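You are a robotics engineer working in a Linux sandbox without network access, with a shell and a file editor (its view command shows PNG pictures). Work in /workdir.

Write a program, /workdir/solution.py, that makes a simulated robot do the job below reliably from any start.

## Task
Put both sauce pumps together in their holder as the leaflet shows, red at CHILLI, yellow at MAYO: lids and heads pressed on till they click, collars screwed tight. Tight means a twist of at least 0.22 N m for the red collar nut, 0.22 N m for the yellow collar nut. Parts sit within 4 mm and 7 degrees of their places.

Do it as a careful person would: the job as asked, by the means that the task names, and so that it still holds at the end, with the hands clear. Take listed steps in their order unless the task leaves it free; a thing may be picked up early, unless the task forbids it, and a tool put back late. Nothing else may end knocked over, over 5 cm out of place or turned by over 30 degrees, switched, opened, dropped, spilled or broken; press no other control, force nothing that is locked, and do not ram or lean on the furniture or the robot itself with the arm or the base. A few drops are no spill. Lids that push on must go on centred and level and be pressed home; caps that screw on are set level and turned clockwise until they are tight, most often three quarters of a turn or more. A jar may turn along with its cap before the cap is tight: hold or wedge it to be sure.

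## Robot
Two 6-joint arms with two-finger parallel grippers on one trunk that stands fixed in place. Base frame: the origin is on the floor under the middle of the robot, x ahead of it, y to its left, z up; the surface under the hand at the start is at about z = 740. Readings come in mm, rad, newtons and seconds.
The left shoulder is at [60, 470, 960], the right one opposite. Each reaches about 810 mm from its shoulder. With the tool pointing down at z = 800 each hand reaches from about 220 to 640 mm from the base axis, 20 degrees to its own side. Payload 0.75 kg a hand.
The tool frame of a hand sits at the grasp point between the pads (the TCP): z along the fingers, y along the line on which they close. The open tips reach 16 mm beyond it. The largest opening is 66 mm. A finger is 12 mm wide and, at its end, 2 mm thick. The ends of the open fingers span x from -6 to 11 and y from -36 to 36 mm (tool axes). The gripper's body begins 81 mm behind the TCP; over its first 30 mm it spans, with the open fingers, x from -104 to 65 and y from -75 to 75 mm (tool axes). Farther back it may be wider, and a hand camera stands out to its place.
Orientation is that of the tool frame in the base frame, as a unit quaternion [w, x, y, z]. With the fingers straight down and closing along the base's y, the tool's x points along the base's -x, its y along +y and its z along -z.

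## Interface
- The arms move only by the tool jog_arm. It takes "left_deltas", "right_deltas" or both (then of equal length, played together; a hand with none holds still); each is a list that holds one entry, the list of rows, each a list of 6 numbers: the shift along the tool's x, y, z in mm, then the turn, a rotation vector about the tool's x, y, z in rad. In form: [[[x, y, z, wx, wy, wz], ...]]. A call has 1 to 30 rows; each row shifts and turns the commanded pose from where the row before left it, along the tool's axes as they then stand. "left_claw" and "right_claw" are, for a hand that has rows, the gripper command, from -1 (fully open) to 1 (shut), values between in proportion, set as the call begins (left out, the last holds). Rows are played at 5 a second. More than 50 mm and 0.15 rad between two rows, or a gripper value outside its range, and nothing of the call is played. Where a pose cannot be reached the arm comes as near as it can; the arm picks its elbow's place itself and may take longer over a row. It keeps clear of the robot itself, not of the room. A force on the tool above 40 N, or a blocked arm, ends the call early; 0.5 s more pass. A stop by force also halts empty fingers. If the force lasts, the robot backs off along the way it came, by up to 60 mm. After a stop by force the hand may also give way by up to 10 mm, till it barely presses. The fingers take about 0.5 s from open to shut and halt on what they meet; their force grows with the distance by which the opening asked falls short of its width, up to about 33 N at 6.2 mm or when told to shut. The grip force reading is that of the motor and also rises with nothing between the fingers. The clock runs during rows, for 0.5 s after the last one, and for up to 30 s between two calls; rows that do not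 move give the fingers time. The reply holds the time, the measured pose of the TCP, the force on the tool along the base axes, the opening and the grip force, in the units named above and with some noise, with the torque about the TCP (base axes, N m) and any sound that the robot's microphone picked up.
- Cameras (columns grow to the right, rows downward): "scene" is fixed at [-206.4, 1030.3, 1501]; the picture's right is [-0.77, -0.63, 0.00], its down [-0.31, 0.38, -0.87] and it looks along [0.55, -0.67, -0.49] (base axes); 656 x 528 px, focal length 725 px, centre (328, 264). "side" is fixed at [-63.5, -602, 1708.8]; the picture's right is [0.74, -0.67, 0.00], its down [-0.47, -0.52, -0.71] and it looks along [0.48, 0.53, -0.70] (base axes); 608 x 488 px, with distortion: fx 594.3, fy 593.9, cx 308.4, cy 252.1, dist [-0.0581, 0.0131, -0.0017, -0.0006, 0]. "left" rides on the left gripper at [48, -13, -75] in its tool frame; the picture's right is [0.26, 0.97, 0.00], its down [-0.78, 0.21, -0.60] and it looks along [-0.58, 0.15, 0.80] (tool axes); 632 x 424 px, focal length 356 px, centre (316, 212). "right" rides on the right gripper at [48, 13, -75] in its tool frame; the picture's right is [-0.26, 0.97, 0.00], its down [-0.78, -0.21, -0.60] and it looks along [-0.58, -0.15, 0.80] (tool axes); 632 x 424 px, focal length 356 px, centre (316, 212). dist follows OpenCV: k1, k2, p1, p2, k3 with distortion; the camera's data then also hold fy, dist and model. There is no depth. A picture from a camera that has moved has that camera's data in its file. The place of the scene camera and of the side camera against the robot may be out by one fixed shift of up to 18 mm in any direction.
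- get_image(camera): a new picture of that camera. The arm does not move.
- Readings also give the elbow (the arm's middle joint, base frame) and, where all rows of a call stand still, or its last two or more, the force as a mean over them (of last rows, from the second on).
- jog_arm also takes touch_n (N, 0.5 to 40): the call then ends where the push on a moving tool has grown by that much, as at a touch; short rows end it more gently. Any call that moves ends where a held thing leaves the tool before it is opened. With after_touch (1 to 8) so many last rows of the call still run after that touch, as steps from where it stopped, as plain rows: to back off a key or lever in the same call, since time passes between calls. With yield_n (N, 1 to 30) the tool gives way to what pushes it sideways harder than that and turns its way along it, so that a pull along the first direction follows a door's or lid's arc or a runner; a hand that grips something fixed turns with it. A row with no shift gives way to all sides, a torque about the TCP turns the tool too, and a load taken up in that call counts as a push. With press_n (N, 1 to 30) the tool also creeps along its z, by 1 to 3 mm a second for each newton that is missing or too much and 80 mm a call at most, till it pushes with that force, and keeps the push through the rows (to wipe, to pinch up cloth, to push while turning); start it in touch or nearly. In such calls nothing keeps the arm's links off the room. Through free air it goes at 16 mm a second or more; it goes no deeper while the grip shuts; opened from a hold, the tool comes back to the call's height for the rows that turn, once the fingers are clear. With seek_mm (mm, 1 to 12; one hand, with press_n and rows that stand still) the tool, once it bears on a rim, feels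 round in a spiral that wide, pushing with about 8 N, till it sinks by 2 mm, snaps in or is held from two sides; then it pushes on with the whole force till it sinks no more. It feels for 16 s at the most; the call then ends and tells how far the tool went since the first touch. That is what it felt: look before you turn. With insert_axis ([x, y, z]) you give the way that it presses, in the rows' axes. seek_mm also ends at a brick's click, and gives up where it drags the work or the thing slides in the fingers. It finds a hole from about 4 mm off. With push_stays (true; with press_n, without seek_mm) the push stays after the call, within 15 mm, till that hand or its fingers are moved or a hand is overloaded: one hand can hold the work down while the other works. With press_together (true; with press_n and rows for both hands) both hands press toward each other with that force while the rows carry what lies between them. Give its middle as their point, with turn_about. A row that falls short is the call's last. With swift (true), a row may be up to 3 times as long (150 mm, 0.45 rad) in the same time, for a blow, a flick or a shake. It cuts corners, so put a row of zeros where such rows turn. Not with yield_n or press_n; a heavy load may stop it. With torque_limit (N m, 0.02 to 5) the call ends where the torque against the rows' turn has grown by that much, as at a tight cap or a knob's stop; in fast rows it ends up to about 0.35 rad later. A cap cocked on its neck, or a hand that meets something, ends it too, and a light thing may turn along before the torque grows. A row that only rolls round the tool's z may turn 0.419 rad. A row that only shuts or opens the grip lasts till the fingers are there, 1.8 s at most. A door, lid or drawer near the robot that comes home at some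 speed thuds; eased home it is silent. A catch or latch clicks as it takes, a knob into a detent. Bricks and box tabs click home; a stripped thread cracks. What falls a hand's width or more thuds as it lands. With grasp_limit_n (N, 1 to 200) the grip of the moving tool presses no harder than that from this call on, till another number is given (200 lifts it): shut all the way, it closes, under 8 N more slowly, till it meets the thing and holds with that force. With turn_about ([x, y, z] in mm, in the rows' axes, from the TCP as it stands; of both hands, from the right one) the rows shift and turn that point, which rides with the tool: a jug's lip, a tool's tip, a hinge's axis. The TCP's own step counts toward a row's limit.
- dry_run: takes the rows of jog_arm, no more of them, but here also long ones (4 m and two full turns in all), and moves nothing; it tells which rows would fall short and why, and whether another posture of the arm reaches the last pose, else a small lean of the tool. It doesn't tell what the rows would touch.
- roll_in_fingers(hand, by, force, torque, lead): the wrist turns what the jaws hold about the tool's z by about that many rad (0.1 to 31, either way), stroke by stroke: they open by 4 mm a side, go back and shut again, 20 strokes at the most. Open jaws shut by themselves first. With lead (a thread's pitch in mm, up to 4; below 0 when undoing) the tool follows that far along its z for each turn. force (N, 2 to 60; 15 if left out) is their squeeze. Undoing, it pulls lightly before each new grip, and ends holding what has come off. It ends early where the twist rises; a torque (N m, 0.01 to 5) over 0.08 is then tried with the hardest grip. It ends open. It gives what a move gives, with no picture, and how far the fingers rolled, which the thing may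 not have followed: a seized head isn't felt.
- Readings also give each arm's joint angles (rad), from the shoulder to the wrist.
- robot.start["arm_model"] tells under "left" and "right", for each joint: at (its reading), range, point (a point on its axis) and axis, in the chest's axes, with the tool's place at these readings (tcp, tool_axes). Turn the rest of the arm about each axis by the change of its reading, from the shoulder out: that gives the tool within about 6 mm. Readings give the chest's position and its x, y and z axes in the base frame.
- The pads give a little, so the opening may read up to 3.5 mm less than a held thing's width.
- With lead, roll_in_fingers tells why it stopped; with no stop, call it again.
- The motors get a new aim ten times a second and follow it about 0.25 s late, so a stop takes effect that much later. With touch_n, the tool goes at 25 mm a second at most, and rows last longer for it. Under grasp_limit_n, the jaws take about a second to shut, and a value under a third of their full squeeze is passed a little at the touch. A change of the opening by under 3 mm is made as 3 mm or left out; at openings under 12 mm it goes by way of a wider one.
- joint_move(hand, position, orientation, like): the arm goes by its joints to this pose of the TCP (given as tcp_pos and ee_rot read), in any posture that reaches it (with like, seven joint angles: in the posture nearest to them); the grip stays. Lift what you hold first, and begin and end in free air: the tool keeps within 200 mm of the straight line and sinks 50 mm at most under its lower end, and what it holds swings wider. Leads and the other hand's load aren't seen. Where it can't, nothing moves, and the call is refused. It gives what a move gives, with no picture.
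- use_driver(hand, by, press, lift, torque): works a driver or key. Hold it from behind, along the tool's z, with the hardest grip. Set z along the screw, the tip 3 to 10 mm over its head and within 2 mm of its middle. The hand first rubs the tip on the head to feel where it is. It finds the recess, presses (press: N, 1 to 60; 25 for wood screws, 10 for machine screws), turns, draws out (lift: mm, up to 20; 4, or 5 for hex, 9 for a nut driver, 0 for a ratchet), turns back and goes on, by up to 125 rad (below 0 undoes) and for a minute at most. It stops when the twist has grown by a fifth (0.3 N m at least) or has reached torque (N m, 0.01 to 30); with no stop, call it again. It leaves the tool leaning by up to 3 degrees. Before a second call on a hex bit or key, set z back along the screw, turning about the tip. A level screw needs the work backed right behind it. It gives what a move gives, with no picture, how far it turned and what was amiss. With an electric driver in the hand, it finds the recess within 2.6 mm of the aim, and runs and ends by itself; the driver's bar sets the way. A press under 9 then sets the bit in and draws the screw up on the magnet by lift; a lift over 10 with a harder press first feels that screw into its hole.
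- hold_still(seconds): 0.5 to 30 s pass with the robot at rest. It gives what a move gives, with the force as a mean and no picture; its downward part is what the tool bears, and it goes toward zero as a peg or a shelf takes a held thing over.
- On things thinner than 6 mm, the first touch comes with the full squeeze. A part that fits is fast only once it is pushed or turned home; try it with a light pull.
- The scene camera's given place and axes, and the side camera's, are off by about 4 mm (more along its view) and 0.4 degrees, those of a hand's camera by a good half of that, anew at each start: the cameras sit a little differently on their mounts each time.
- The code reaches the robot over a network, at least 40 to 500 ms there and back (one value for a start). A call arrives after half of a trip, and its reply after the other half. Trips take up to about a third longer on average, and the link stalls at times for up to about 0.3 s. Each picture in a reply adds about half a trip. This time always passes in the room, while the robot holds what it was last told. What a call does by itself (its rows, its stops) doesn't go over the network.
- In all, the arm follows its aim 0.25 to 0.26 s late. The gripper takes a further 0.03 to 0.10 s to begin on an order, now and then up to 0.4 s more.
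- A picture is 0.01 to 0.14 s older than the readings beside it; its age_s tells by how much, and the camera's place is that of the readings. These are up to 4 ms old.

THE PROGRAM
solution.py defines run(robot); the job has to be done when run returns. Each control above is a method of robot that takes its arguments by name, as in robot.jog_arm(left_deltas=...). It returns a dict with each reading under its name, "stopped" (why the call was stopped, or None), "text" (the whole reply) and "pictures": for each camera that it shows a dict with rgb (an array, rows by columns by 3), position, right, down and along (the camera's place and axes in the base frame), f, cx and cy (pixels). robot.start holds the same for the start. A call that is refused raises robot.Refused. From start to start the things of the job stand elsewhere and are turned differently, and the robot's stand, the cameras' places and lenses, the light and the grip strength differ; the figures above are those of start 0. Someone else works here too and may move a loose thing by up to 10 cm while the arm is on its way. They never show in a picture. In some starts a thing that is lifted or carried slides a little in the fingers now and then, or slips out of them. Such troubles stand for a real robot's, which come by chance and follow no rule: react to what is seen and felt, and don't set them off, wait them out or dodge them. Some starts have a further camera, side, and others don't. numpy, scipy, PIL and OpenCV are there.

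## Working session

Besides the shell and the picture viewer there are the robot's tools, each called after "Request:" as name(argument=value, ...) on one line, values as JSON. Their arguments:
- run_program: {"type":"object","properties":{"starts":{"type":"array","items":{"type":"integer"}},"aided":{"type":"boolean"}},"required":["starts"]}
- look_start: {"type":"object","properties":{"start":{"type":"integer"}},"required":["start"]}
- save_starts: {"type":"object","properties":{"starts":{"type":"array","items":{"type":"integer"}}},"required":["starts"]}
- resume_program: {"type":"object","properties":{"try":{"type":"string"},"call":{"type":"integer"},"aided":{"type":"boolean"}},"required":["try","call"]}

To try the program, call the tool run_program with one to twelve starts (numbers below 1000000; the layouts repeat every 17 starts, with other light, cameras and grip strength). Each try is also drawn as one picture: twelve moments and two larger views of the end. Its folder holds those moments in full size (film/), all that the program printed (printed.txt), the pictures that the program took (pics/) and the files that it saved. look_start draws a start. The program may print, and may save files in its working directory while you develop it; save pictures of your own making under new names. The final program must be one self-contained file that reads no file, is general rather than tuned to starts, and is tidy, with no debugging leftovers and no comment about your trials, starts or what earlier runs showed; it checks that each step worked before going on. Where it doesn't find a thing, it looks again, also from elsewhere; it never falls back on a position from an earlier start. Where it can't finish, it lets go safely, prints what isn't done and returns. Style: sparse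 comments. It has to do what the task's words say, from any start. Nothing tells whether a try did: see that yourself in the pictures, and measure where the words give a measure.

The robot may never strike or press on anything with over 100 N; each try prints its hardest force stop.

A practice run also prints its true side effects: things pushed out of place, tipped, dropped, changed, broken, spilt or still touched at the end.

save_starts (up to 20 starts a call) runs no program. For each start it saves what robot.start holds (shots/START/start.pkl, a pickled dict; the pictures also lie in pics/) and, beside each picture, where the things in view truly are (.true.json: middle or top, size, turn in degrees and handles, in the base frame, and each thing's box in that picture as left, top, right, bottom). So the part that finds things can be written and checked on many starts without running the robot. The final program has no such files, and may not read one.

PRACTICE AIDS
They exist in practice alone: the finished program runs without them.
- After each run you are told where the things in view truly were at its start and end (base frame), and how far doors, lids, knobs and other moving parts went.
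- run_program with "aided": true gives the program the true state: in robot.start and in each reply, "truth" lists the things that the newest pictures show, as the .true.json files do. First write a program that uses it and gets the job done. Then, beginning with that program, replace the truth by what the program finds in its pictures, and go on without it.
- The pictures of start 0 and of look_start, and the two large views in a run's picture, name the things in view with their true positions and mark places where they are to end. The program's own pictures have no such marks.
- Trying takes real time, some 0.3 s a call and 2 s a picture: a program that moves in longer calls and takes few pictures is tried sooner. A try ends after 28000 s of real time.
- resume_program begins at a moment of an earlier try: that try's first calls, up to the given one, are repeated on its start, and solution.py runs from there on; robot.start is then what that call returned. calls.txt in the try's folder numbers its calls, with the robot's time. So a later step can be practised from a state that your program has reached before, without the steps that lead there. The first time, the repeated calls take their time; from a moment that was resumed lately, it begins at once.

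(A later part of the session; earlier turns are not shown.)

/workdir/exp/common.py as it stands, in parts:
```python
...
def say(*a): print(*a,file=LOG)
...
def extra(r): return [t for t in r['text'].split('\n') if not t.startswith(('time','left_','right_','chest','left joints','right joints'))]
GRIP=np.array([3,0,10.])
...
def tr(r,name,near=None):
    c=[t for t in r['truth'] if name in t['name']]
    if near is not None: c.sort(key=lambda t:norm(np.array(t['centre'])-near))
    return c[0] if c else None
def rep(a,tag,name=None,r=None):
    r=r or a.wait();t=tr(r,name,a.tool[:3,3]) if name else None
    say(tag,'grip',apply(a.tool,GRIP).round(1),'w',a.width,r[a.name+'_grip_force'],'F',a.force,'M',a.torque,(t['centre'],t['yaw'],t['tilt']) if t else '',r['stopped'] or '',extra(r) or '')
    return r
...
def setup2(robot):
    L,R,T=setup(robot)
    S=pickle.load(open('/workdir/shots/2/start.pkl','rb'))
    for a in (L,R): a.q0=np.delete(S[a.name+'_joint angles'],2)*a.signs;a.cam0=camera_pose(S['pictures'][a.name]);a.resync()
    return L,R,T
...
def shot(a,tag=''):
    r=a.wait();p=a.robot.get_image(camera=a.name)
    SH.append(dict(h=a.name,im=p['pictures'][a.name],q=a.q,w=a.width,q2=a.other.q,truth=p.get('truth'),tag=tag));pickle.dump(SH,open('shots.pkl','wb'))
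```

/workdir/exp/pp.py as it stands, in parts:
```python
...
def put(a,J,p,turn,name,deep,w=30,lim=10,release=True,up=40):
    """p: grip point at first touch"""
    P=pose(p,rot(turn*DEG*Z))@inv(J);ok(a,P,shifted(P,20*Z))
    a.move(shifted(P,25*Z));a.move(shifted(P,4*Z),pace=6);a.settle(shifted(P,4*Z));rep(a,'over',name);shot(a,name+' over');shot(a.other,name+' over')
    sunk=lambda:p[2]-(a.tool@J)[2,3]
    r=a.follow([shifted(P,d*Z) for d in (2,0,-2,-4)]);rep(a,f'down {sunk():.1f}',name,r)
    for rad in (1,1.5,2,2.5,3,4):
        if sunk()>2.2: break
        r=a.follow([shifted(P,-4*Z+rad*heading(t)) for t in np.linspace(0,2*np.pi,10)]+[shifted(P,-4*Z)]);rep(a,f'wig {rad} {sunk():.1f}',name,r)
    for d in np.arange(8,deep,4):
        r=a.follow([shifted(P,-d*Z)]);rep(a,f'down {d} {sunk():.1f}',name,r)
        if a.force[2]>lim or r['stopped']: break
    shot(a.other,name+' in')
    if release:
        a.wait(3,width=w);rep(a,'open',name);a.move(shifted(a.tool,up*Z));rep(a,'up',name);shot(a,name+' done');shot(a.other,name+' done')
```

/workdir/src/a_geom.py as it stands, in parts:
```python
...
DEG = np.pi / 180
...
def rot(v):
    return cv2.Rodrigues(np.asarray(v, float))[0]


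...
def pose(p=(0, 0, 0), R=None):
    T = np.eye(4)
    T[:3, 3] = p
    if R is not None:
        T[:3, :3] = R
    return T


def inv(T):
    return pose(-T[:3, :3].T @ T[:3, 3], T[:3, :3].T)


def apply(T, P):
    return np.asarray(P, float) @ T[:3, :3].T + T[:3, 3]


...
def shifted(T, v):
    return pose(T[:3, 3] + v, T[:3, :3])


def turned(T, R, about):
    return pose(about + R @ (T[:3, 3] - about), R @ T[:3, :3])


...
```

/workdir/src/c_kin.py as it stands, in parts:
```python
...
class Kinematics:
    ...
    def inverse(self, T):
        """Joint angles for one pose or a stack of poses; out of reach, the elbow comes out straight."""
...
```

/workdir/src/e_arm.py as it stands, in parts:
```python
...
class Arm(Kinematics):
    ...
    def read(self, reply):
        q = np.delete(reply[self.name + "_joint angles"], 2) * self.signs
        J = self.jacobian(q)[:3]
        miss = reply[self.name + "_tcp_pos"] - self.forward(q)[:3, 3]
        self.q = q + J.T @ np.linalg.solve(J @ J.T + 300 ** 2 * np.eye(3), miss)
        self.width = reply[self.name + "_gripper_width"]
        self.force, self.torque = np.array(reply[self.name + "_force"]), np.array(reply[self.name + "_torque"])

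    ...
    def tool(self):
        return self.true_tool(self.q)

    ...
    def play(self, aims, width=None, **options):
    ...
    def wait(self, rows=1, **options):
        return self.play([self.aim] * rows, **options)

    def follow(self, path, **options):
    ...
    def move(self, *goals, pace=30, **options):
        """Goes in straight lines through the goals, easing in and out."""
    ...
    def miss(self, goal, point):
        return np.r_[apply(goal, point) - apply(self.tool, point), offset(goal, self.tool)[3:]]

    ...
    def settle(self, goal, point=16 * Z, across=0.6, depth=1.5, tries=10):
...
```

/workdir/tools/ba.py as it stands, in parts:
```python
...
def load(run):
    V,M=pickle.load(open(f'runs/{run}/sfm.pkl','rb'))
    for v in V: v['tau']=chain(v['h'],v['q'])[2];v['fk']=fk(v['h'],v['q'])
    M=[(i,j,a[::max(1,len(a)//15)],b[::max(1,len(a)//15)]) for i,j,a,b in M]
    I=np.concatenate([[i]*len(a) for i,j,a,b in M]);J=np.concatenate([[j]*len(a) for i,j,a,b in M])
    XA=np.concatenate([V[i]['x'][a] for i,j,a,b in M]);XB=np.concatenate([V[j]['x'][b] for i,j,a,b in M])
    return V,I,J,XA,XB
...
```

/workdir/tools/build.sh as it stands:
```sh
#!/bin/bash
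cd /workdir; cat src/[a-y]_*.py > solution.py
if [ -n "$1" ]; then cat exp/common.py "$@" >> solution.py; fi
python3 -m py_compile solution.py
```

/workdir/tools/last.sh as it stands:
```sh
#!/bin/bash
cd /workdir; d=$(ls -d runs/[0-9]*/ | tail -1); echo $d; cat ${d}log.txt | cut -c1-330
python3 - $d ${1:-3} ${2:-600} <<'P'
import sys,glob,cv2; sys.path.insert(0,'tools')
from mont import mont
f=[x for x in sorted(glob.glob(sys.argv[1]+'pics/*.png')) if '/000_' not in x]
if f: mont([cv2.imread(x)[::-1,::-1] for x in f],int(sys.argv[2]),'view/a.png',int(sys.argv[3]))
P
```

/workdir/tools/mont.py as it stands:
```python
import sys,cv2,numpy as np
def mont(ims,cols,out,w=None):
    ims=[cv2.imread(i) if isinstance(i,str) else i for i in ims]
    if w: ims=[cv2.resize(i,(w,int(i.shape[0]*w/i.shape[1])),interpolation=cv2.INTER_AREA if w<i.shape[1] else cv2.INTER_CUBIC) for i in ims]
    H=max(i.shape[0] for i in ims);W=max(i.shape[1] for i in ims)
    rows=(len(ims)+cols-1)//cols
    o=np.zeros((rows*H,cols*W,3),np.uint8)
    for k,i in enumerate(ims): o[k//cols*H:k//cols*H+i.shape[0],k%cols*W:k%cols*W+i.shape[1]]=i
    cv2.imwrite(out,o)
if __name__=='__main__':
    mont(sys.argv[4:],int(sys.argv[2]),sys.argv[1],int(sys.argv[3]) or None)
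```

View /workdir/view/a.png

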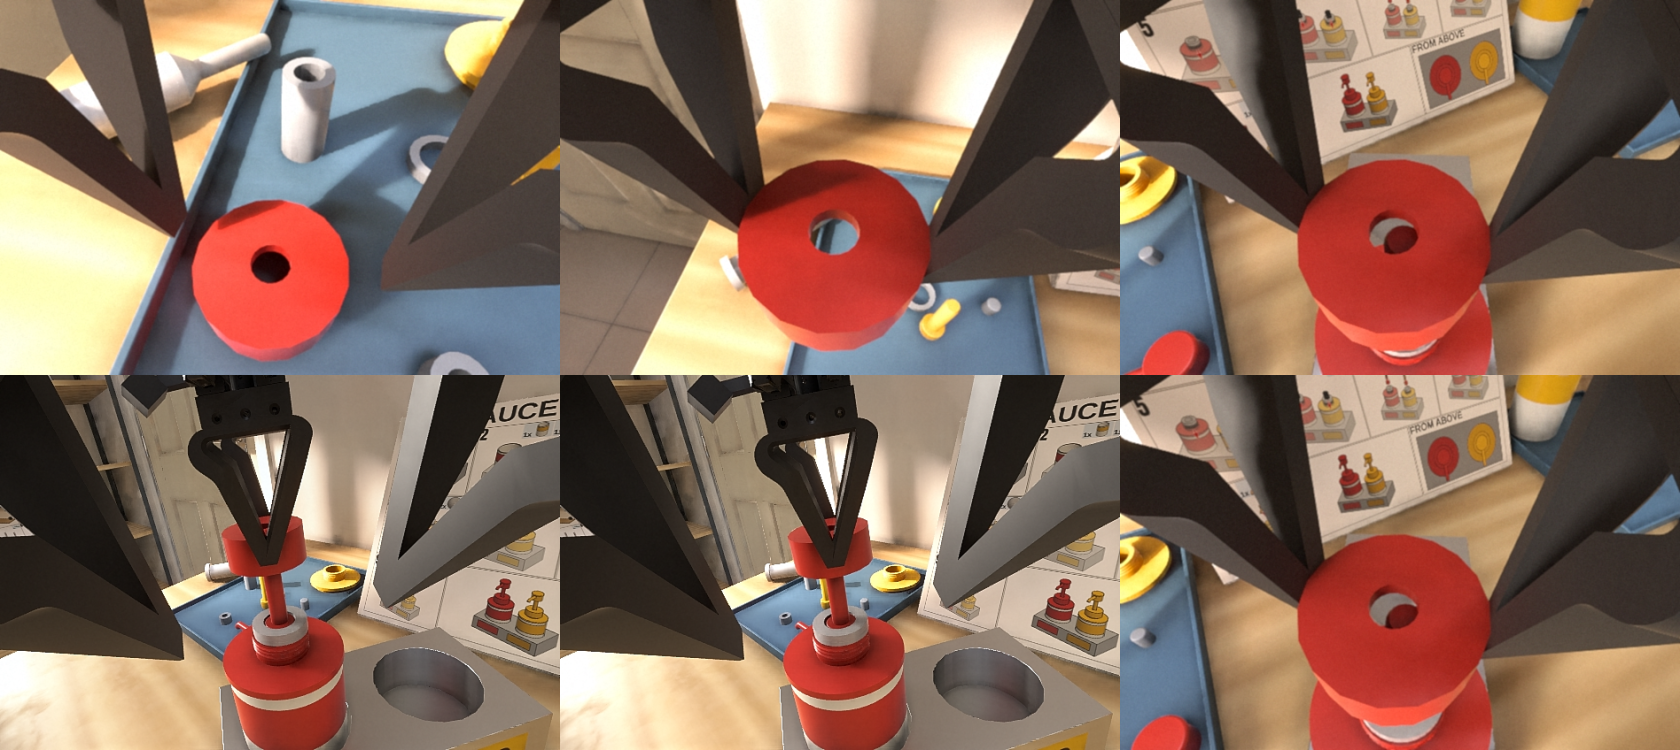

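```bash
cd /workdir && python3 - <<'E'
import pickle,numpy as np
np.set_printoptions(suppress=True,precision=2,linewidth=200)
D=pickle.load(open('runs/008_start2/log.pkl','rb'))
for k,(js,Q,q) in enumerate(D[:98]):
    if k%49<30: print(js,np.degrees(Q[0]-D[0][1][0])[js[0]].round(2),np.degrees(q[0]-D[0][1][0]),np.degrees(Q[1]-D[0][1][1])[js[1]].round(2),np.degrees(q[1]-D[0][1][1]))
E
```

```text
(0, 1) 0.0 [-0.2   0.32  1.    0.01 -0.07  0.03] 0.0 [0.24 0.58 0.82 0.02 0.15 0.35]
(0, 1) 0.0 [-0.17  0.31  0.98  0.02 -0.08  0.03] 0.0 [0.21 0.6  0.74 0.01 0.17 0.35]
(0, 1) 0.0 [-0.16  0.31  0.97  0.02 -0.09  0.03] 0.0 [0.19 0.61 0.73 0.02 0.16 0.35]
(0, 1) 0.05 [-0.15  0.36  0.93  0.03 -0.09  0.03] 0.05 [0.18 0.6  0.71 0.02 0.15 0.35]
(0, 1) 0.1 [-0.14  0.38  0.89  0.03 -0.09  0.03] 0.1 [ 0.19  0.62  0.7   0.02 -0.06  0.35]
(0, 1) 0.15 [-0.14  0.49  0.87  0.03  0.02  0.03] 0.15 [ 0.19  0.62  0.69  0.02 -0.07  0.35]
(0, 1) 0.2 [-0.14  0.53  0.78  0.03  0.13  0.03] 0.2 [ 0.16  0.61  0.71  0.01 -0.22  0.35]
(0, 1) 0.25 [-0.13  0.55  0.75  0.04  0.12  0.03] 0.25 [ 0.16  0.63  0.71  0.01 -0.22  0.23]
(0, 1) 0.3 [-0.02  0.57  0.74  0.04  0.11  0.03] 0.3 [ 0.14  0.68  0.69  0.06 -0.21  0.23]
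(0, 1) 0.35 [-0.    0.6   0.67  0.04  0.13  0.03] 0.35 [ 0.14  0.67  0.72 -0.   -0.23  0.23]
(0, 1) 0.4 [0.   0.61 0.67 0.04 0.13 0.03] 0.4 [ 0.13  0.69  0.71 -0.   -0.25  0.23]
(0, 1) 0.45 [0.03 0.61 0.66 0.03 0.12 0.03] 0.45 [0.14 0.99 0.72 0.   0.16 0.23]
(0, 1) 0.5 [0.15 0.57 0.66 0.03 0.14 0.03] 0.5 [0.14 1.   0.69 0.   0.17 0.23]
(0, 1) 0.55 [0.15 0.58 0.66 0.04 0.13 0.03] 0.55 [ 0.12  1.08  0.66 -0.01  0.17  0.23]
(0, 1) 0.6 [0.24 0.61 0.59 0.03 0.15 0.03] 0.6 [ 0.12  1.08  0.65 -0.01  0.16  0.23]
(0, 1) 0.65 [0.25 0.62 0.59 0.03 0.15 0.03] 0.65 [ 0.1   1.1   0.65 -0.01 -0.08  0.23]
(0, 1) 0.7 [ 0.28  0.63  0.56  0.04 -0.11  0.03] 0.7 [ 0.1   1.11  0.66 -0.01 -0.08  0.23]
(0, 1) 0.75 [ 0.44  0.61  0.61  0.04 -0.18  0.03] 0.75 [ 0.1   1.11  0.67 -0.01 -0.07  0.23]
(0, 1) 0.8 [ 0.44  0.67  0.58  0.04 -0.18  0.03] 0.8 [ 0.1   1.13  0.66 -0.01 -0.26  0.23]
(0, 1) 0.85 [ 0.49  0.66  0.58  0.05 -0.17  0.03] 0.85 [ 0.11  1.13  0.68 -0.01 -0.25  0.23]
(0, 1) 0.9 [ 0.56  0.66  0.58  0.04 -0.17  0.03] 0.9 [ 0.11  1.14  0.69 -0.01 -0.24  0.23]
(0, 1) 0.95 [ 0.6   0.69  0.59  0.05 -0.17  0.03] 0.95 [0.06 1.41 0.74 0.02 0.16 0.23]
(0, 1) 1.0 [ 0.65  0.66  0.66  0.03 -0.2   0.03] 1.0 [0.06 1.44 0.7  0.02 0.17 0.23]
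(0, 1) 1.0 [ 0.65  0.67  0.66  0.03 -0.21  0.03] 1.0 [0.06 1.44 0.7  0.02 0.17 0.23]
(0, 1) 1.0 [ 0.66  0.67  0.66  0.03 -0.2   0.03] 1.0 [0.06 1.44 0.69 0.02 0.16 0.23]
(0, 1) 0.95 [ 0.66  0.68  0.67  0.03 -0.2   0.03] 0.9 [0.06 1.49 0.66 0.02 0.16 0.23]
(0, 1) 0.9 [ 0.67  0.68  0.67  0.04 -0.2   0.03] 0.8 [ 0.1   1.47  0.66  0.09 -0.06  0.23]
(0, 1) 0.85 [ 0.67  0.68  0.67  0.04 -0.2   0.03] 0.7 [ 0.1   1.48  0.66  0.09 -0.07  0.23]
(0, 1) 0.8 [ 0.67  0.69  0.68  0.04 -0.26  0.03] 0.6 [0.1  1.48 0.68 0.09 0.07 0.23]
(0, 1) 0.75 [ 0.66  0.69  0.67  0.03 -0.26  0.03] 0.5 [0.04 1.5  0.66 0.18 0.27 0.23]
(4, 2) 0.0 [ 0.02  0.8   0.57  0.05  0.03 -0.08] 0.0 [-0.05  0.45  0.77  0.3  -0.08 -0.17]
(4, 2) 0.0 [ 0.02  0.79  0.55  0.05  0.03 -0.08] 0.0 [-0.05  0.42  0.76  0.3  -0.06 -0.17]
(4, 2) 0.0 [ 0.01  0.79  0.55  0.05  0.03 -0.14] 0.0 [-0.05  0.4   0.76  0.3  -0.06 -0.17]
(4, 2) 0.05 [ 0.01  0.79  0.55  0.05  0.02 -0.14] 0.05 [-0.05  0.39  0.75  0.3  -0.06 -0.17]
(4, 2) 0.1 [-0.    0.8   0.51  0.04  0.03 -0.14] 0.1 [-0.06  0.34  0.77  0.3  -0.05 -0.17]
(4, 2) 0.15 [-0.    0.8   0.51  0.04  0.03 -0.14] 0.15 [-0.06  0.33  0.76  0.3  -0.11 -0.28]
(4, 2) 0.2 [-0.01  0.81  0.51  0.04  0.03 -0.14] 0.2 [-0.07  0.23  0.83  0.29 -0.15 -0.28]
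(4, 2) 0.25 [-0.01  0.81  0.51  0.04  0.03 -0.14] 0.25 [-0.07  0.19  0.9   0.29 -0.17 -0.28]
(4, 2) 0.3 [-0.03  0.8   0.56  0.03  0.2  -0.08] 0.3 [-0.08  0.13  1.05  0.29 -0.28 -0.28]
(4, 2) 0.35 [-0.03  0.82  0.52  0.03  0.21 -0.08] 0.35 [-0.08  0.11  1.08  0.29 -0.36 -0.28]
(4, 2) 0.4 [-0.03  0.82  0.53  0.03  0.21 -0.08] 0.4 [-0.06  0.09  1.24  0.3  -0.48 -0.28]
(4, 2) 0.45 [-0.04  0.82  0.53  0.03  0.21 -0.08] 0.45 [-0.06  0.09  1.35  0.3  -0.54 -0.28]
(4, 2) 0.5 [-0.06  0.81  0.57  0.13  0.2  -0.08] 0.5 [-0.06  0.03  1.39  0.07 -0.53 -0.28]
(4, 2) 0.55 [-0.07  0.81  0.58  0.13  0.21 -0.08] 0.55 [-0.05 -0.    1.46  0.07 -0.55 -0.28]
(4, 2) 0.6 [-0.07  0.84  0.58  0.13  0.43 -0.08] 0.6 [-0.06 -0.09  1.63  0.07 -0.53 -0.28]
(4, 2) 0.65 [-0.12  0.83  0.58  0.16  0.43 -0.08] 0.65 [-0.06 -0.1   1.63  0.07 -0.53 -0.28]
(4, 2) 0.7 [-0.12  0.83  0.59  0.15  0.44 -0.08] 0.7 [-0.07 -0.1   1.65  0.29 -0.12 -0.28]
(4, 2) 0.75 [-0.12  0.84  0.59  0.15  0.44 -0.08] 0.75 [-0.07 -0.11  1.65  0.29 -0.12 -0.28]
(4, 2) 0.8 [-0.13  0.85  0.6   0.15  0.44 -0.08] 0.8 [-0.08 -0.16  1.67  0.29 -0.13 -0.28]
(4, 2) 0.85 [-0.12  0.8   0.65  0.16  0.59 -0.08] 0.85 [-0.08 -0.18  1.67  0.29 -0.13 -0.28]
(4, 2) 0.9 [-0.13  0.8   0.66  0.15  0.59 -0.08] 0.9 [-0.07 -0.18  1.68  0.3  -0.23 -0.28]
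(4, 2) 0.95 [-0.13  0.8   0.66  0.15  0.59 -0.08] 0.95 [-0.06 -0.21  1.75  0.3  -0.25 -0.28]
(4, 2) 1.0 [-0.13  0.81  0.67  0.15  0.59 -0.08] 1.0 [-0.07 -0.21  1.76  0.3  -0.24 -0.28]
(4, 2) 1.0 [-0.14  0.81  0.67  0.15  0.6  -0.08] 1.0 [-0.07 -0.21  1.76  0.3  -0.24 -0.28]
(4, 2) 1.0 [-0.13  0.81  0.68  0.15  0.6  -0.14] 1.0 [-0.07 -0.26  1.79  0.3  -0.24 -0.28]
(4, 2) 0.95 [-0.13  0.82  0.68  0.15  0.6  -0.14] 0.9 [-0.06 -0.3   1.86  0.3  -0.26 -0.28]
(4, 2) 0.9 [-0.14  0.81  0.69  0.15  0.61 -0.14] 0.8 [-0.07 -0.31  1.86  0.3  -0.14 -0.28]
(4, 2) 0.85 [-0.14  0.82  0.7   0.15  0.61 -0.14] 0.7 [-0.07 -0.33  1.86  0.3  -0.08 -0.28]
(4, 2) 0.8 [-0.14  0.79  0.76  0.15  0.58 -0.14] 0.6 [-0.07 -0.31  1.78  0.3  -0.06 -0.28]
(4, 2) 0.75 [-0.15  0.8   0.77  0.14  0.59 -0.14] 0.5 [-0.06 -0.33  1.61  0.18  0.02 -0.28]
```

```bash
cd /workdir && grep get_image runs/014_start2/calls.txt | tail -6
python3 - <<'E'
s=open('exp/pp.py').read()
a=s.index("    r=a.follow([shifted(P,d*Z) for d in (2,0");b=s.index("    for d in np.arange(8")
s=s[:a]+'''    for k in range(12):
        r=a.follow([shifted(P,d*Z) for d in (2,0,-2,-3)]);rep(a,f'peck {sunk():.1f} {a.miss(P,J[:3,3])[:2]}',name,r)
        if sunk()>1.8: break
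        r=a.follow([shifted(P,d*Z) for d in (3,8,8,6,4)]);t=tr(r,name,a.tool[:3,3]);u=tr(r,'red plunger')
        e=np.r_[np.array(u['centre'][:2])-t['centre'][:2],0]-a.miss(P,J[:3,3])[:3]*[1,1,0]
        P=shifted(P,0.6*e);say(e,a.settle(shifted(P,3*Z),J[:3,3],across=0.5))
'''+s[b:]
open('exp/pp.py','w').write(s)
E
cat > exp/p4.py <<'E'
def run(robot):
    L,R,T=setup2(robot)
    W=lambda:np.r_[tr(L.wait(),'red plunger')['centre'][:2],0]
    t=tr(L.wait(),'red collar');J=inv(L.tool)@pose(np.r_[t['centre'][:2],apply(L.tool,GRIP)[2]])
    put(L,J,W()+(930+12)*Z,-39,'red collar',85,release=False,lim=9)
    shot(L)
E
tools/build.sh exp/pp.py exp/p4.py
```

```text
306 432.1 s get_image
315 446.5 s get_image
325 460.9 s get_image
327 462.8 s get_image
337 486.6 s get_image
339 488.5 s get_image
```

Request:
resume_program(try="014_start2", call=314, aided=true)

```text
start 2: the program ran to its end; ended at 492 s after 36 calls; force stops 0; side effects: sp collar red is still touched; picture: runs/015_start2/film.png
truly, at the start (base frame, mm): twin pump holder middle [481.0, 97.0, 767.0], turned -30.0 degrees; red banded jar middle [711.0, 421.0, 803.0], turned -90.0 degrees; pump barrel middle [642.0, 514.0, 761.0], turned 45.0 degrees; valve ball middle [418.0, 303.0, 747.0], turned -149.0 degrees; return spring middle [566.0, 286.0, 772.0], turned -13.0 degrees; red plunger middle [585.0, -427.0, 786.0], turned 107.0 degrees; yellow banded jar middle [738.0, -288.0, 803.0], turned -93.0 degrees; pump barrel middle [644.0, -269.0, 812.0], turned -93.0 degrees; valve ball middle [479.0, -312.0, 747.0], turned -23.0 degrees; return spring middle [637.0, -435.0, 772.0], turned -48.0 degrees; yellow plunger middle [586.0, 352.0, 786.0], turned -145.0 degrees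; red jar lid middle [732.0, -400.0, 762.0], turned -93.0 degrees; red collar nut middle [539.0, 436.0, 759.0], turned -166.0 degrees; red spout head middle [509.0, 297.0, 761.0], turned 176.0 degrees; yellow jar lid middle [711.0, 309.0, 762.0], turned -90.0 degrees; yellow collar nut middle [409.0, -263.0, 751.0], turned -36.0 degrees
truly, at the end (base frame, mm): twin pump holder middle [481.0, 97.0, 767.0], turned -30.0 degrees; red banded jar middle [431.0, 127.0, 803.0], turned -131.0 degrees; pump barrel middle [642.0, 515.0, 761.0], turned 45.0 degrees; red plunger middle [433.0, 127.0, 911.0], turned 120.0 degrees; yellow banded jar middle [738.0, -288.0, 803.0], turned -93.0 degrees; pump barrel middle [432.0, 127.0, 823.0], turned -43.0 degrees; valve ball middle [479.0, -312.0, 747.0], turned -23.0 degrees; return spring middle [637.0, -435.0, 772.0], turned -48.0 degrees; yellow plunger middle [586.0, 352.0, 786.0], turned -145.0 degrees; red jar lid middle [431.0, 127.0, 865.0], turned -42.0 degrees; red collar nut middle [434.0, 127.0, 899.0], turned 154.0 degrees; red spout head middle [509.0, 297.0, 761.0], turned 176.0 degrees; yellow jar lid middle [711.0, 309.0, 762.0], turned -90.0 degrees; yellow collar nut middle [409.0, -263.0, 751.0], turned -36.0 degrees; yellow spout head middle [397.0, -370.0, 753.0], turned -116.0 degrees; sauce pump leaflet middle [761.0, 19.0, 873.0], turned -87.0 degrees
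```

```bash
cd /workdir && tools/last.sh 3 560; tail -2 runs/015_start2/calls.txt
```

```text
runs/015_start2/
over grip [434.  128.3 946.8] w 49.3 31.5 F [ 3.3 -3.2  0.1] M [ 0.06  0.01 -0.03] ([434.0, 130.0, 946.0], 155.0, 1)  
peck -0.4 [0.26 1.15] grip [433.8 127.6 942.4] w 49.3 31.8 F [ 0.3 -1.8  1.7] M [0.04 0.01 0.01] ([433.0, 129.0, 942.0], 154.0, 1)  
[-0.83 -2.48  0.  ] True
peck 2.5 [ 0.23 -0.23] grip [433.3 127.5 939.5] w 49.3 32.1 F [-1.6  1.7  0.4] M [ 0.04  0.   -0.07] ([433.0, 129.0, 939.0], 155.0, 0)  
down 8 6.1 grip [434.  126.8 935.9] w 49.3 32.5 F [0.7 0.  1.3] M [0.05 0.01 0.06] ([434.0, 129.0, 935.0], 155.0, 0)  
down 12 11.6 grip [434.  126.6 930.4] w 49.3 31.8 F [-0.2 -1.1  0.9] M [0.03 0.02 0.03] ([433.0, 129.0, 930.0], 155.0, 0)  
down 16 15.1 grip [434.4 126.6 926.9] w 49.3 31.9 F [ 0.4 -0.6  1.9] M [0.05 0.01 0.06] ([434.0, 129.0, 926.0], 155.0, 0)  
down 20 18.8 grip [434.4 126.5 923.2] w 49.3 32.0 F [ 0.1 -0.6  1.5] M [0.01 0.   0.05] ([434.0, 129.0, 923.0], 155.0, 0)  
down 24 23.6 grip [434.2 127.1 918.4] w 49.3 32.1 F [ 0.1 -0.7  1.7] M [0.04 0.   0.06] ([434.0, 129.0, 918.0], 155.0, 0)  
down 28 26.8 grip [434.2 127.  915.2] w 49.3 32.0 F [0.5 0.3 1.1] M [0.05 0.05 0.02] ([434.0, 129.0, 915.0], 155.0, 0)  
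down 32 31.4 grip [434.3 127.1 910.6] w 49.3 32.3 F [ 0.3 -1.2  0.7] M [0.03 0.   0.05] ([434.0, 129.0, 910.0], 155.0, 0)  
down 36 35.8 grip [434.6 127.1 906.2] w 49.3 31.9 F [ 0.9 -0.8  1.5] M [ 0.04  0.01 -0.01] ([434.0, 129.0, 906.0], 155.0, 0)  
down 40 40.0 grip [434.4 127.5 902. ] w 49.3 32.3 F [ 1.2 -1.2  1.1] M [0.06 0.   0.04] ([434.0, 129.0, 902.0], 155.0, 0)  
down 44 42.9 grip [434.4 126.6 899.1] w 49.3 31.7 F [1.  0.1 6.2] M [0.08 0.22 0.04] ([434.0, 129.0, 899.0], 154.0, 0)  
down 48 42.9 grip [434.6 125.8 899.1] w 49.3 32.2 F [ 0.  -0.8 10.4] M [ 0.05  0.35 -0.06] ([434.0, 128.0, 899.0], 154.0, 0)  
349 490.7 s jog_arm
350 491.2 s get_image
```

```bash
cd /workdir && cat > exp/p4.py <<'E'
def yaws(r): return [(n,t['centre'],t['yaw'],t['tilt']) for n in ('red collar','red jar lid','red banded','holder') for t in [tr(r,n)] if t]
def run(robot):
    L,R,T=setup2(robot)
    t=tr(L.wait(),'red collar');J=inv(L.tool)@pose(np.r_[t['centre'][:2],apply(L.tool,GRIP)[2]])
    P=pose((431.6,127.2,899))@inv(J)
    L.move(shifted(P,8*Z));L.move(shifted(P,3*Z));L.settle(shifted(P,3*Z),across=0.4)
    for d in range(4,30,3):
        r=L.follow([shifted(P,-d*Z)]);rep(L,f'down {d}','red collar',r)
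        if L.force[2]>6: break
    say(yaws(r));shot(R)
    c=(L.tool@J)[:3,3]
    for k in range(24):
        A=L.aim;c=(A@J)[:3,3]
        if abs(L.q[5])>150*DEG: break
        r=L.play([turned(A,rot(-8*DEG*Z),c)]);rep(L,f'turn {L.q[5]/DEG:.0f}',None,r);say(yaws(r))
    shot(R)
E
tools/build.sh exp/pp.py exp/p4.py
```

```text
(no output)
```

Request:
resume_program(try="015_start2", call=344, aided=true)

```text
start 2: the program ran to its end; ended at 525 s after 34 calls; force stops 0; side effects: sp collar red is still touched; picture: runs/016_start2/film.png
truly, at the start (base frame, mm): twin pump holder middle [481.0, 97.0, 767.0], turned -30.0 degrees; red banded jar middle [711.0, 421.0, 803.0], turned -90.0 degrees; pump barrel middle [642.0, 514.0, 761.0], turned 45.0 degrees; valve ball middle [418.0, 303.0, 747.0], turned -149.0 degrees; return spring middle [566.0, 286.0, 772.0], turned -13.0 degrees; red plunger middle [585.0, -427.0, 786.0], turned 107.0 degrees; yellow banded jar middle [738.0, -288.0, 803.0], turned -93.0 degrees; pump barrel middle [644.0, -269.0, 812.0], turned -93.0 degrees; valve ball middle [479.0, -312.0, 747.0], turned -23.0 degrees; return spring middle [637.0, -435.0, 772.0], turned -48.0 degrees; yellow plunger middle [586.0, 352.0, 786.0], turned -145.0 degrees; red jar lid middle [732.0, -400.0, 762.0], turned -93.0 degrees; red collar nut middle [539.0, 436.0, 759.0], turned -166.0 degrees; red spout head middle [509.0, 297.0, 761.0], turned 176.0 degrees; yellow jar lid middle [711.0, 309.0, 762.0], turned -90.0 degrees; yellow collar nut middle [409.0, -263.0, 751.0], turned -36.0 degrees
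truly, at the end (base frame, mm): twin pump holder middle [481.0, 97.0, 767.0], turned -30.0 degrees; red banded jar middle [431.0, 128.0, 803.0], turned -131.0 degrees; pump barrel middle [642.0, 515.0, 761.0], turned 45.0 degrees; red plunger middle [431.0, 127.0, 911.0], turned 120.0 degrees; yellow banded jar middle [738.0, -288.0, 803.0], turned -93.0 degrees; pump barrel middle [430.0, 127.0, 823.0], turned -42.0 degrees; valve ball middle [479.0, -312.0, 747.0], turned -23.0 degrees; return spring middle [637.0, -435.0, 772.0], turned -48.0 degrees; yellow plunger middle [586.0, 352.0, 786.0], turned -145.0 degrees; red jar lid middle [431.0, 128.0, 865.0], turned -43.0 degrees; red collar nut middle [431.0, 127.0, 895.0], turned 2.0 degrees; red spout head middle [509.0, 297.0, 761.0], turned 176.0 degrees; yellow jar lid middle [711.0, 309.0, 762.0], turned -90.0 degrees; yellow collar nut middle [409.0, -263.0, 751.0], turned -36.0 degrees; yellow spout head middle [397.0, -370.0, 753.0], turned -116.0 degrees; draining tray middle [616.0, 365.0, 766.0], turned -90.0 degrees
```

```bash
cd /workdir && tools/last.sh 3 560; tail -2 runs/016_start2/calls.txt; grep get_image runs/016_start2/calls.txt | tail -2
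```

```text
runs/016_start2/
down 4 grip [433.6 123.6 898.6] w 49.3 31.9 F [ 3.4 -2.6  7.5] M [0.2  0.15 0.08] ([433.0, 126.0, 898.0], 154.0, 1)  
[('red collar', [433.0, 126.0, 898.0], 154.0, 1), ('red jar lid', [431.0, 128.0, 865.0], -43.0, 0), ('red banded', [431.0, 128.0, 803.0], -131.0, 0), ('holder', [481.0, 97.0, 767.0], -30.0, 0)]
turn 10 grip [432.3 123.4 897.1] w 49.3 32.1 F [ 0.4 -0.9  1.3] M [ 0.03 -0.02  0.04]   
[('red collar', [432.0, 126.0, 897.0], 146.0, 1), ('red jar lid', [431.0, 128.0, 865.0], -43.0, 0), ('red banded', [431.0, 128.0, 803.0], -131.0, 0), ('holder', [481.0, 97.0, 767.0], -30.0, 0)]
turn 18 grip [430.9 123.4 895.7] w 49.3 32.4 F [-2.4  1.4 -0.6] M [ 0.03 -0.04  0.03]   
[('red collar', [431.0, 126.0, 896.0], 138.0, 1), ('red jar lid', [431.0, 128.0, 865.0], -43.0, 0), ('red banded', [431.0, 128.0, 803.0], -131.0, 0), ('holder', [481.0, 97.0, 767.0], -30.0, 0)]
turn 26 grip [429.8 123.5 894.8] w 49.3 31.9 F [-1.   0.9 -0.6] M [-0.03 -0.09  0.01]   
[('red collar', [431.0, 126.0, 895.0], 130.0, 1), ('red jar lid', [431.0, 128.0, 865.0], -43.0, 0), ('red banded', [431.0, 128.0, 803.0], -131.0, 0), ('holder', [481.0, 97.0, 767.0], -30.0, 0)]
turn 34 grip [429.  123.  894.7] w 49.3 31.7 F [-0.3  1.1 -0.2] M [ 0.01 -0.03  0.07]   
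[('red collar', [430.0, 126.0, 895.0], 122.0, 1), ('red jar lid', [431.0, 128.0, 865.0], -43.0, 0), ('red banded', [431.0, 128.0, 803.0], -131.0, 0), ('holder', [481.0, 97.0, 767.0], -30.0, 0)]
turn 43 grip [429.3 122.5 894.6] w 49.3 32.1 F [ 0.1 -0.6  0.5] M [-0.07 -0.04  0.03]   
[('red collar', [431.0, 126.0, 894.0], 114.0, 1), ('red jar lid', [431.0, 128.0, 865.0], -43.0, 0), ('red banded', [431.0, 128.0, 803.0], -131.0, 0), ('holder', [481.0, 97.0, 767.0], -30.0, 0)]
turn 51 grip [428.8 122.1 894.1] w 49.3 31.7 F [ 2.  -1.   1.6] M [ 0.07 -0.04  0.03]   
[('red collar', [431.0, 125.0, 894.0], 106.0, 1), ('red jar lid', [431.0, 128.0, 865.0], -43.0, 0), ('red banded', [431.0, 128.0, 803.0], -131.0, 0), ('holder', [481.0, 97.0, 767.0], -30.0, 0)]
turn 59 grip [427.7 124.  894.1] w 49.3 32.1 F [ 0.5  0.  -0.3] M [-0.05  0.    0.05]   
[('red collar', [430.0, 127.0, 894.0], 98.0, 2), ('red jar lid', [431.0, 128.0, 865.0], -43.0, 0), ('red banded', [431.0, 128.0, 803.0], -131.0, 0), ('holder', [481.0, 97.0, 767.0], -30.0, 0)]
turn 67 grip [426.2 124.9 893.9] w 49.3 31.7 F [-3.2  2.8 -0.9] M [-0.04 -0.04  0.05]   
[('red collar', [429.0, 128.0, 894.0], 90.0, 2), ('red jar lid', [431.0, 128.0, 865.0], -43.0, 0), ('red banded', [431.0, 128.0, 803.0], -131.0, 0), ('holder', [481.0, 97.0, 767.0], -30.0, 0)]
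turn 75 grip [426.5 123.5 894.4] w 49.3 32.1 F [-1.4  1.8  0.1] M [ 0.01 -0.04  0.03]   
[('red collar', [430.0, 126.0, 894.0], 82.0, 2), ('red jar lid', [431.0, 128.0, 865.0], -43.0, 0), ('red banded', [431.0, 128.0, 803.0], -131.0, 0), ('holder', [481.0, 97.0, 767.0], -30.0, 0)]
turn 83 grip [426.2 123.4 894.4] w 49.3 31.7 F [-2.   1.3  0.6] M [ 0.01 -0.04  0.03]   
[('red collar', [430.0, 126.0, 894.0], 74.0, 2), ('red jar lid', [431.0, 128.0, 865.0], -43.0, 0), ('red banded', [431.0, 128.0, 803.0], -131.0, 0), ('holder', [481.0, 97.0, 767.0], -30.0, 0)]
turn 91 grip [425.  125.3 895.5] w 49.3 32.3 F [-3.4  3.  -0.8] M [0.03 0.03 0.01]   
[('red collar', [429.0, 127.0, 895.0], 66.0, 2), ('red jar lid', [431.0, 128.0, 865.0], -43.0, 0), ('red banded', [431.0, 128.0, 803.0], -131.0, 0), ('holder', [481.0, 97.0, 767.0], -30.0, 0)]
turn 99 grip [425.8 124.8 895.6] w 49.3 32.0 F [-2.5  0.9 -1.2] M [-0.02 -0.01  0.04]   
[('red collar', [430.0, 127.0, 895.0], 58.0, 2), ('red jar lid', [431.0, 128.0, 865.0], -43.0, 0), ('red banded', [431.0, 128.0, 803.0], -131.0, 0), ('holder', [481.0, 97.0, 767.0], -30.0, 0)]
turn 107 grip [424.5 125.2 895.6] w 49.3 32.1 F [-2.7  2.9 -0.2] M [-0.01 -0.03  0.03]   
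[('red collar', [429.0, 127.0, 895.0], 50.0, 2), ('red jar lid', [431.0, 128.0, 865.0], -43.0, 0), ('red banded', [431.0, 128.0, 803.0], -131.0, 0), ('holder', [481.0, 97.0, 767.0], -30.0, 0)]
turn 115 grip [425.  126.1 895.5] w 49.3 31.7 F [-2.4  2.7 -0.3] M [-0.03  0.    0.08]   
[('red collar', [430.0, 127.0, 895.0], 42.0, 2), ('red jar lid', [431.0, 128.0, 865.0], -43.0, 0), ('red banded', [431.0, 128.0, 803.0], -131.0, 0), ('holder', [481.0, 97.0, 767.0], -30.0, 0)]
turn 123 grip [424.4 125.5 895.2] w 49.3 32.2 F [-3.4  3.2 -1.2] M [-0.02 -0.06  0.02]   
[('red collar', [429.0, 127.0, 895.0], 34.0, 3), ('red jar lid', [431.0, 128.0, 865.0], -43.0, 0), ('red banded', [431.0, 128.0, 803.0], -131.0, 0), ('holder', [481.0, 97.0, 767.0], -30.0, 0)]
turn 131 grip [425.9 126.3 895.6] w 49.3 31.1 F [-1.6  1.5  0. ] M [-0.02  0.04  0.04]   
[('red collar', [431.0, 127.0, 895.0], 26.0, 3), ('red jar lid', [431.0, 128.0, 865.0], -43.0, 0), ('red banded', [431.0, 128.0, 803.0], -131.0, 0), ('holder', [481.0, 97.0, 767.0], -30.0, 0)]
turn 139 grip [425.4 126.9 895.2] w 49.3 31.9 F [-3.   3.3 -0.4] M [ 0.   -0.04  0.03]   
[('red collar', [430.0, 127.0, 895.0], 18.0, 3), ('red jar lid', [431.0, 128.0, 865.0], -43.0, 0), ('red banded', [431.0, 128.0, 803.0], -131.0, 0), ('holder', [481.0, 97.0, 767.0], -30.0, 0)]
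turn 147 grip [426.2 126.9 895.3] w 49.3 31.9 F [-2.   1.   0.1] M [0.01 0.05 0.03]   
[('red collar', [431.0, 127.0, 895.0], 10.0, 3), ('red jar lid', [431.0, 128.0, 865.0], -43.0, 0), ('red banded', [431.0, 128.0, 803.0], -131.0, 0), ('holder', [481.0, 97.0, 767.0], -30.0, 0)]
turn 155 grip [426.  127.8 895.2] w 49.3 31.6 F [-4.   3.8 -0.5] M [-0.06 -0.03  0.04]   
[('red collar', [431.0, 127.0, 895.0], 2.0, 3), ('red jar lid', [431.0, 128.0, 865.0], -43.0, 0), ('red banded', [431.0, 128.0, 803.0], -131.0, 0), ('holder', [481.0, 97.0, 767.0], -30.0, 0)]
377 524.0 s jog_arm
378 524.6 s get_image
357 500.0 s get_image
378 524.6 s get_image
```

```bash
cd /workdir && cat > exp/p4.py <<'E'
def yaws(r): return ' '.join(f"{n[:7]} {[int(c) for c in t['centre']]} y{t['yaw']:.0f} t{t['tilt']}" for n in ('red collar','red jar lid','red banded','holder') for t in [tr(r,n)] if t)
def run(robot):
    L,R,T=setup2(robot)
    t=tr(L.wait(),'red collar');J=inv(L.tool)@pose(t['centre'])
    P=pose((431.2,127.5,899))@inv(J)
    for d in range(2,40,3):
        r=L.follow([shifted(P,-d*Z)]);say(d,(L.tool@J)[:3,3],L.force,extra(r),yaws(r))
        if (L.tool@J)[2,3]-(899-d)>7: break
    shot(R)
    for stroke in range(5):
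        for k in range(0 if stroke==0 else -4,15):
            z=(L.tool@J)[2,3]
            r=L.follow([pose((431.2,127.5,z-4),rot(-10*k*DEG*Z))@inv(J)]);say(f'turn {L.q[5]/DEG:.0f} lag {(L.inverse(L.aim)[5]-L.q[5])/DEG:.2f}',(L.tool@J)[:3,3].round(1),L.force,L.torque[2],extra(r) or '',yaws(r))
            if L.torque[2]>0.6: shot(R);return
        L.wait(2,width=66);L.move(pose((431.2,127.5,z),rot(-40*DEG*Z))@inv(J),pose((431.2,127.5,z),rot(50*DEG*Z))@inv(J));L.wait(2,width=0);shot(R)
E
tools/build.sh exp/pp.py exp/p4.py
```

```text
(no output)
```

Request:
resume_program(try="016_start2", call=356, aided=true)

```text
start 2: the program ran to its end; ended at 524 s after 20 calls; force stops 0; side effects: sp collar red is still touched; picture: runs/017_start2/film.png
truly, at the start (base frame, mm): twin pump holder middle [481.0, 97.0, 767.0], turned -30.0 degrees; red banded jar middle [711.0, 421.0, 803.0], turned -90.0 degrees; pump barrel middle [642.0, 514.0, 761.0], turned 45.0 degrees; valve ball middle [418.0, 303.0, 747.0], turned -149.0 degrees; return spring middle [566.0, 286.0, 772.0], turned -13.0 degrees; red plunger middle [585.0, -427.0, 786.0], turned 107.0 degrees; yellow banded jar middle [738.0, -288.0, 803.0], turned -93.0 degrees; pump barrel middle [644.0, -269.0, 812.0], turned -93.0 degrees; valve ball middle [479.0, -312.0, 747.0], turned -23.0 degrees; return spring middle [637.0, -435.0, 772.0], turned -48.0 degrees; yellow plunger middle [586.0, 352.0, 786.0], turned -145.0 degrees; red jar lid middle [732.0, -400.0, 762.0], turned -93.0 degrees; red collar nut middle [539.0, 436.0, 759.0], turned -166.0 degrees; red spout head middle [509.0, 297.0, 761.0], turned 176.0 degrees; yellow jar lid middle [711.0, 309.0, 762.0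], turned -90.0 degrees; yellow collar nut middle [409.0, -263.0, 751.0], turned -36.0 degrees
truly, at the end (base frame, mm): twin pump holder middle [481.0, 97.0, 767.0], turned -30.0 degrees; red banded jar middle [434.0, 127.0, 804.0], turned -134.0 degrees; pump barrel middle [642.0, 515.0, 761.0], turned 45.0 degrees; red plunger middle [435.0, 129.0, 911.0], turned 115.0 degrees; yellow banded jar middle [738.0, -288.0, 803.0], turned -93.0 degrees; pump barrel middle [434.0, 127.0, 824.0], turned -45.0 degrees; valve ball middle [479.0, -312.0, 747.0], turned -23.0 degrees; return spring middle [637.0, -435.0, 772.0], turned -48.0 degrees; yellow plunger middle [586.0, 352.0, 786.0], turned -145.0 degrees; red jar lid middle [434.0, 128.0, 866.0], turned -45.0 degrees; red collar nut middle [434.0, 128.0, 890.0], turned 96.0 degrees; red spout head middle [509.0, 297.0, 761.0], turned 176.0 degrees; yellow jar lid middle [711.0, 309.0, 762.0], turned -90.0 degrees; yellow collar nut middle [409.0, -263.0, 751.0], turned -36.0 degrees; yellow spout head middle [397.0, -370.0, 753.0], turned -116.0 degrees; draining tray middle [616.0, 365.0, 766.0], turned -90.0 degrees
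```

```bash
cd /workdir && tools/last.sh 3 560 | sed 's/holder \[481, 97, 767\] y-30 t0//; s/red //g'; grep get_image runs/017_start2/calls.txt | tail -5
```

```text
runs/017_start2/
2 [432.47 126.55 896.22] [ 3.6 -3.9  0. ] [] col [432, 127, 897] y154 t2 jar [431, 128, 865] y-43 t0 ban [431, 128, 803] y-131 t0 
5 [431.94 127.21 893.89] [ 3.1 -2.8 -0.2] [] col [432, 127, 894] y154 t2 jar [431, 128, 865] y-43 t0 ban [431, 128, 803] y-131 t0 
8 [431.29 127.24 889.8 ] [-1.2  0.   2. ] [] col [431, 127, 890] y154 t1 jar [431, 127, 866] y-43 t1 ban [431, 128, 803] y-131 t1 
11 [431.37 127.32 889.6 ] [ 2.3 -2.3  3.1] [] col [431, 127, 890] y154 t0 jar [431, 127, 866] y-43 t0 ban [431, 128, 803] y-131 t0 
14 [431.97 126.82 889.53] [-0.9  1.2 10.8] [] col [432, 127, 890] y154 t1 jar [431, 127, 866] y-43 t1 ban [431, 127, 803] y-131 t1 
17 [432.13 126.66 889.39] [-0.7  1.1 12.3] [] col [432, 127, 890] y154 t0 jar [432, 127, 866] y-43 t1 ban [431, 127, 803] y-131 t0 
turn 2 lag -0.02 [432.3 126.6 889.3] [-1.8  2.   9.7] -0.04  col [432, 126, 890] y154 t0 jar [432, 127, 866] y-43 t0 ban [432, 127, 803] y-131 t0 
turn 12 lag 0.36 [432.8 126.2 889.3] [0.3 0.2 8.5] 0.1  col [433, 127, 890] y144 t0 jar [433, 127, 865] y-45 t0 ban [433, 127, 803] y-133 t0 
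turn 21 lag 0.60 [432.6 125.7 889.4] [ 0.6 -0.3  7.3] 0.06  col [432, 126, 890] y134 t0 jar [433, 126, 865] y-45 t0 ban [433, 126, 803] y-134 t0 
turn 31 lag 0.46 [432.5 125.  889.1] [ 2.  -2.1  9.3] 0.09  col [433, 126, 890] y124 t0 jar [433, 126, 865] y-46 t0 ban [433, 126, 803] y-134 t0 
turn 41 lag 0.38 [432.4 124.5 889. ] [ 2.5 -1.8  9.8] 0.05  col [433, 126, 890] y114 t0 jar [433, 126, 865] y-46 t0 ban [433, 126, 803] y-134 t0 
turn 50 lag 1.18 [432.3 125.  889.1] [ 4.5 -2.3  4.2] 0.32  col [433, 127, 890] y105 t0 jar [433, 127, 866] y-46 t0 ban [433, 127, 803] y-134 t0 
turn 60 lag 1.42 [433.7 126.5 889.3] [ 3.1 -4.5  5.1] 0.62  col [434, 128, 890] y96 t1 jar [434, 128, 866] y-45 t1 ban [434, 127, 804] y-134 t1 
306 432.1 s get_image
326 462.4 s get_image
328 464.2 s get_image
367 511.9 s get_image
376 523.4 s get_image
```

```bash
cd /workdir && sed -i 's/if L.torque\[2\]>0.6: shot(R);return/if L.torque[2]>1.6: shot(R);return/; s/range(5):/range(3):/' exp/p4.py && tools/build.sh exp/pp.py exp/p4.py
```

```text
(no output)
```

Request:
resume_program(try="016_start2", call=356, aided=true)

```text
start 2: the program ran to its end; ended at 626 s after 82 calls; force stops 0; side effects: sp collar red is still touched; picture: runs/018_start2/film.png
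truly, at the start (base frame, mm): twin pump holder middle [481.0, 97.0, 767.0], turned -30.0 degrees; red banded jar middle [711.0, 421.0, 803.0], turned -90.0 degrees; pump barrel middle [642.0, 514.0, 761.0], turned 45.0 degrees; valve ball middle [418.0, 303.0, 747.0], turned -149.0 degrees; return spring middle [566.0, 286.0, 772.0], turned -13.0 degrees; red plunger middle [585.0, -427.0, 786.0], turned 107.0 degrees; yellow banded jar middle [738.0, -288.0, 803.0], turned -93.0 degrees; pump barrel middle [644.0, -269.0, 812.0], turned -93.0 degrees; valve ball middle [479.0, -312.0, 747.0], turned -23.0 degrees; return spring middle [637.0, -435.0, 772.0], turned -48.0 degrees; yellow plunger middle [586.0, 352.0, 786.0], turned -145.0 degrees; red jar lid middle [732.0, -400.0, 762.0], turned -93.0 degrees; red collar nut middle [539.0, 436.0, 759.0], turned -166.0 degrees; red spout head middle [509.0, 297.0, 761.0], turned 176.0 degrees; yellow jar lid middle [711.0, 309.0, 762.0], turned -90.0 degrees; yellow collar nut middle [409.0, -263.0, 751.0], turned -36.0 degrees
truly, at the end (base frame, mm): twin pump holder middle [481.0, 97.0, 767.0], turned -30.0 degrees; red banded jar middle [432.0, 125.0, 803.0], turned -141.0 degrees; pump barrel middle [642.0, 515.0, 761.0], turned 45.0 degrees; red plunger middle [433.0, 123.0, 911.0], turned 107.0 degrees; yellow banded jar middle [738.0, -288.0, 803.0], turned -93.0 degrees; pump barrel middle [433.0, 124.0, 823.0], turned -53.0 degrees; valve ball middle [479.0, -312.0, 747.0], turned -23.0 degrees; return spring middle [637.0, -435.0, 772.0], turned -48.0 degrees; yellow plunger middle [586.0, 352.0, 786.0], turned -145.0 degrees; red jar lid middle [432.0, 124.0, 866.0], turned -53.0 degrees; red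 collar nut middle [433.0, 124.0, 886.0], turned 1.0 degrees; red spout head middle [509.0, 297.0, 761.0], turned 176.0 degrees; yellow jar lid middle [711.0, 309.0, 762.0], turned -90.0 degrees; yellow collar nut middle [409.0, -263.0, 751.0], turned -36.0 degrees; yellow spout head middle [397.0, -370.0, 753.0], turned -116.0 degrees; draining tray middle [616.0, 365.0, 766.0], turned -90.0 degrees
```

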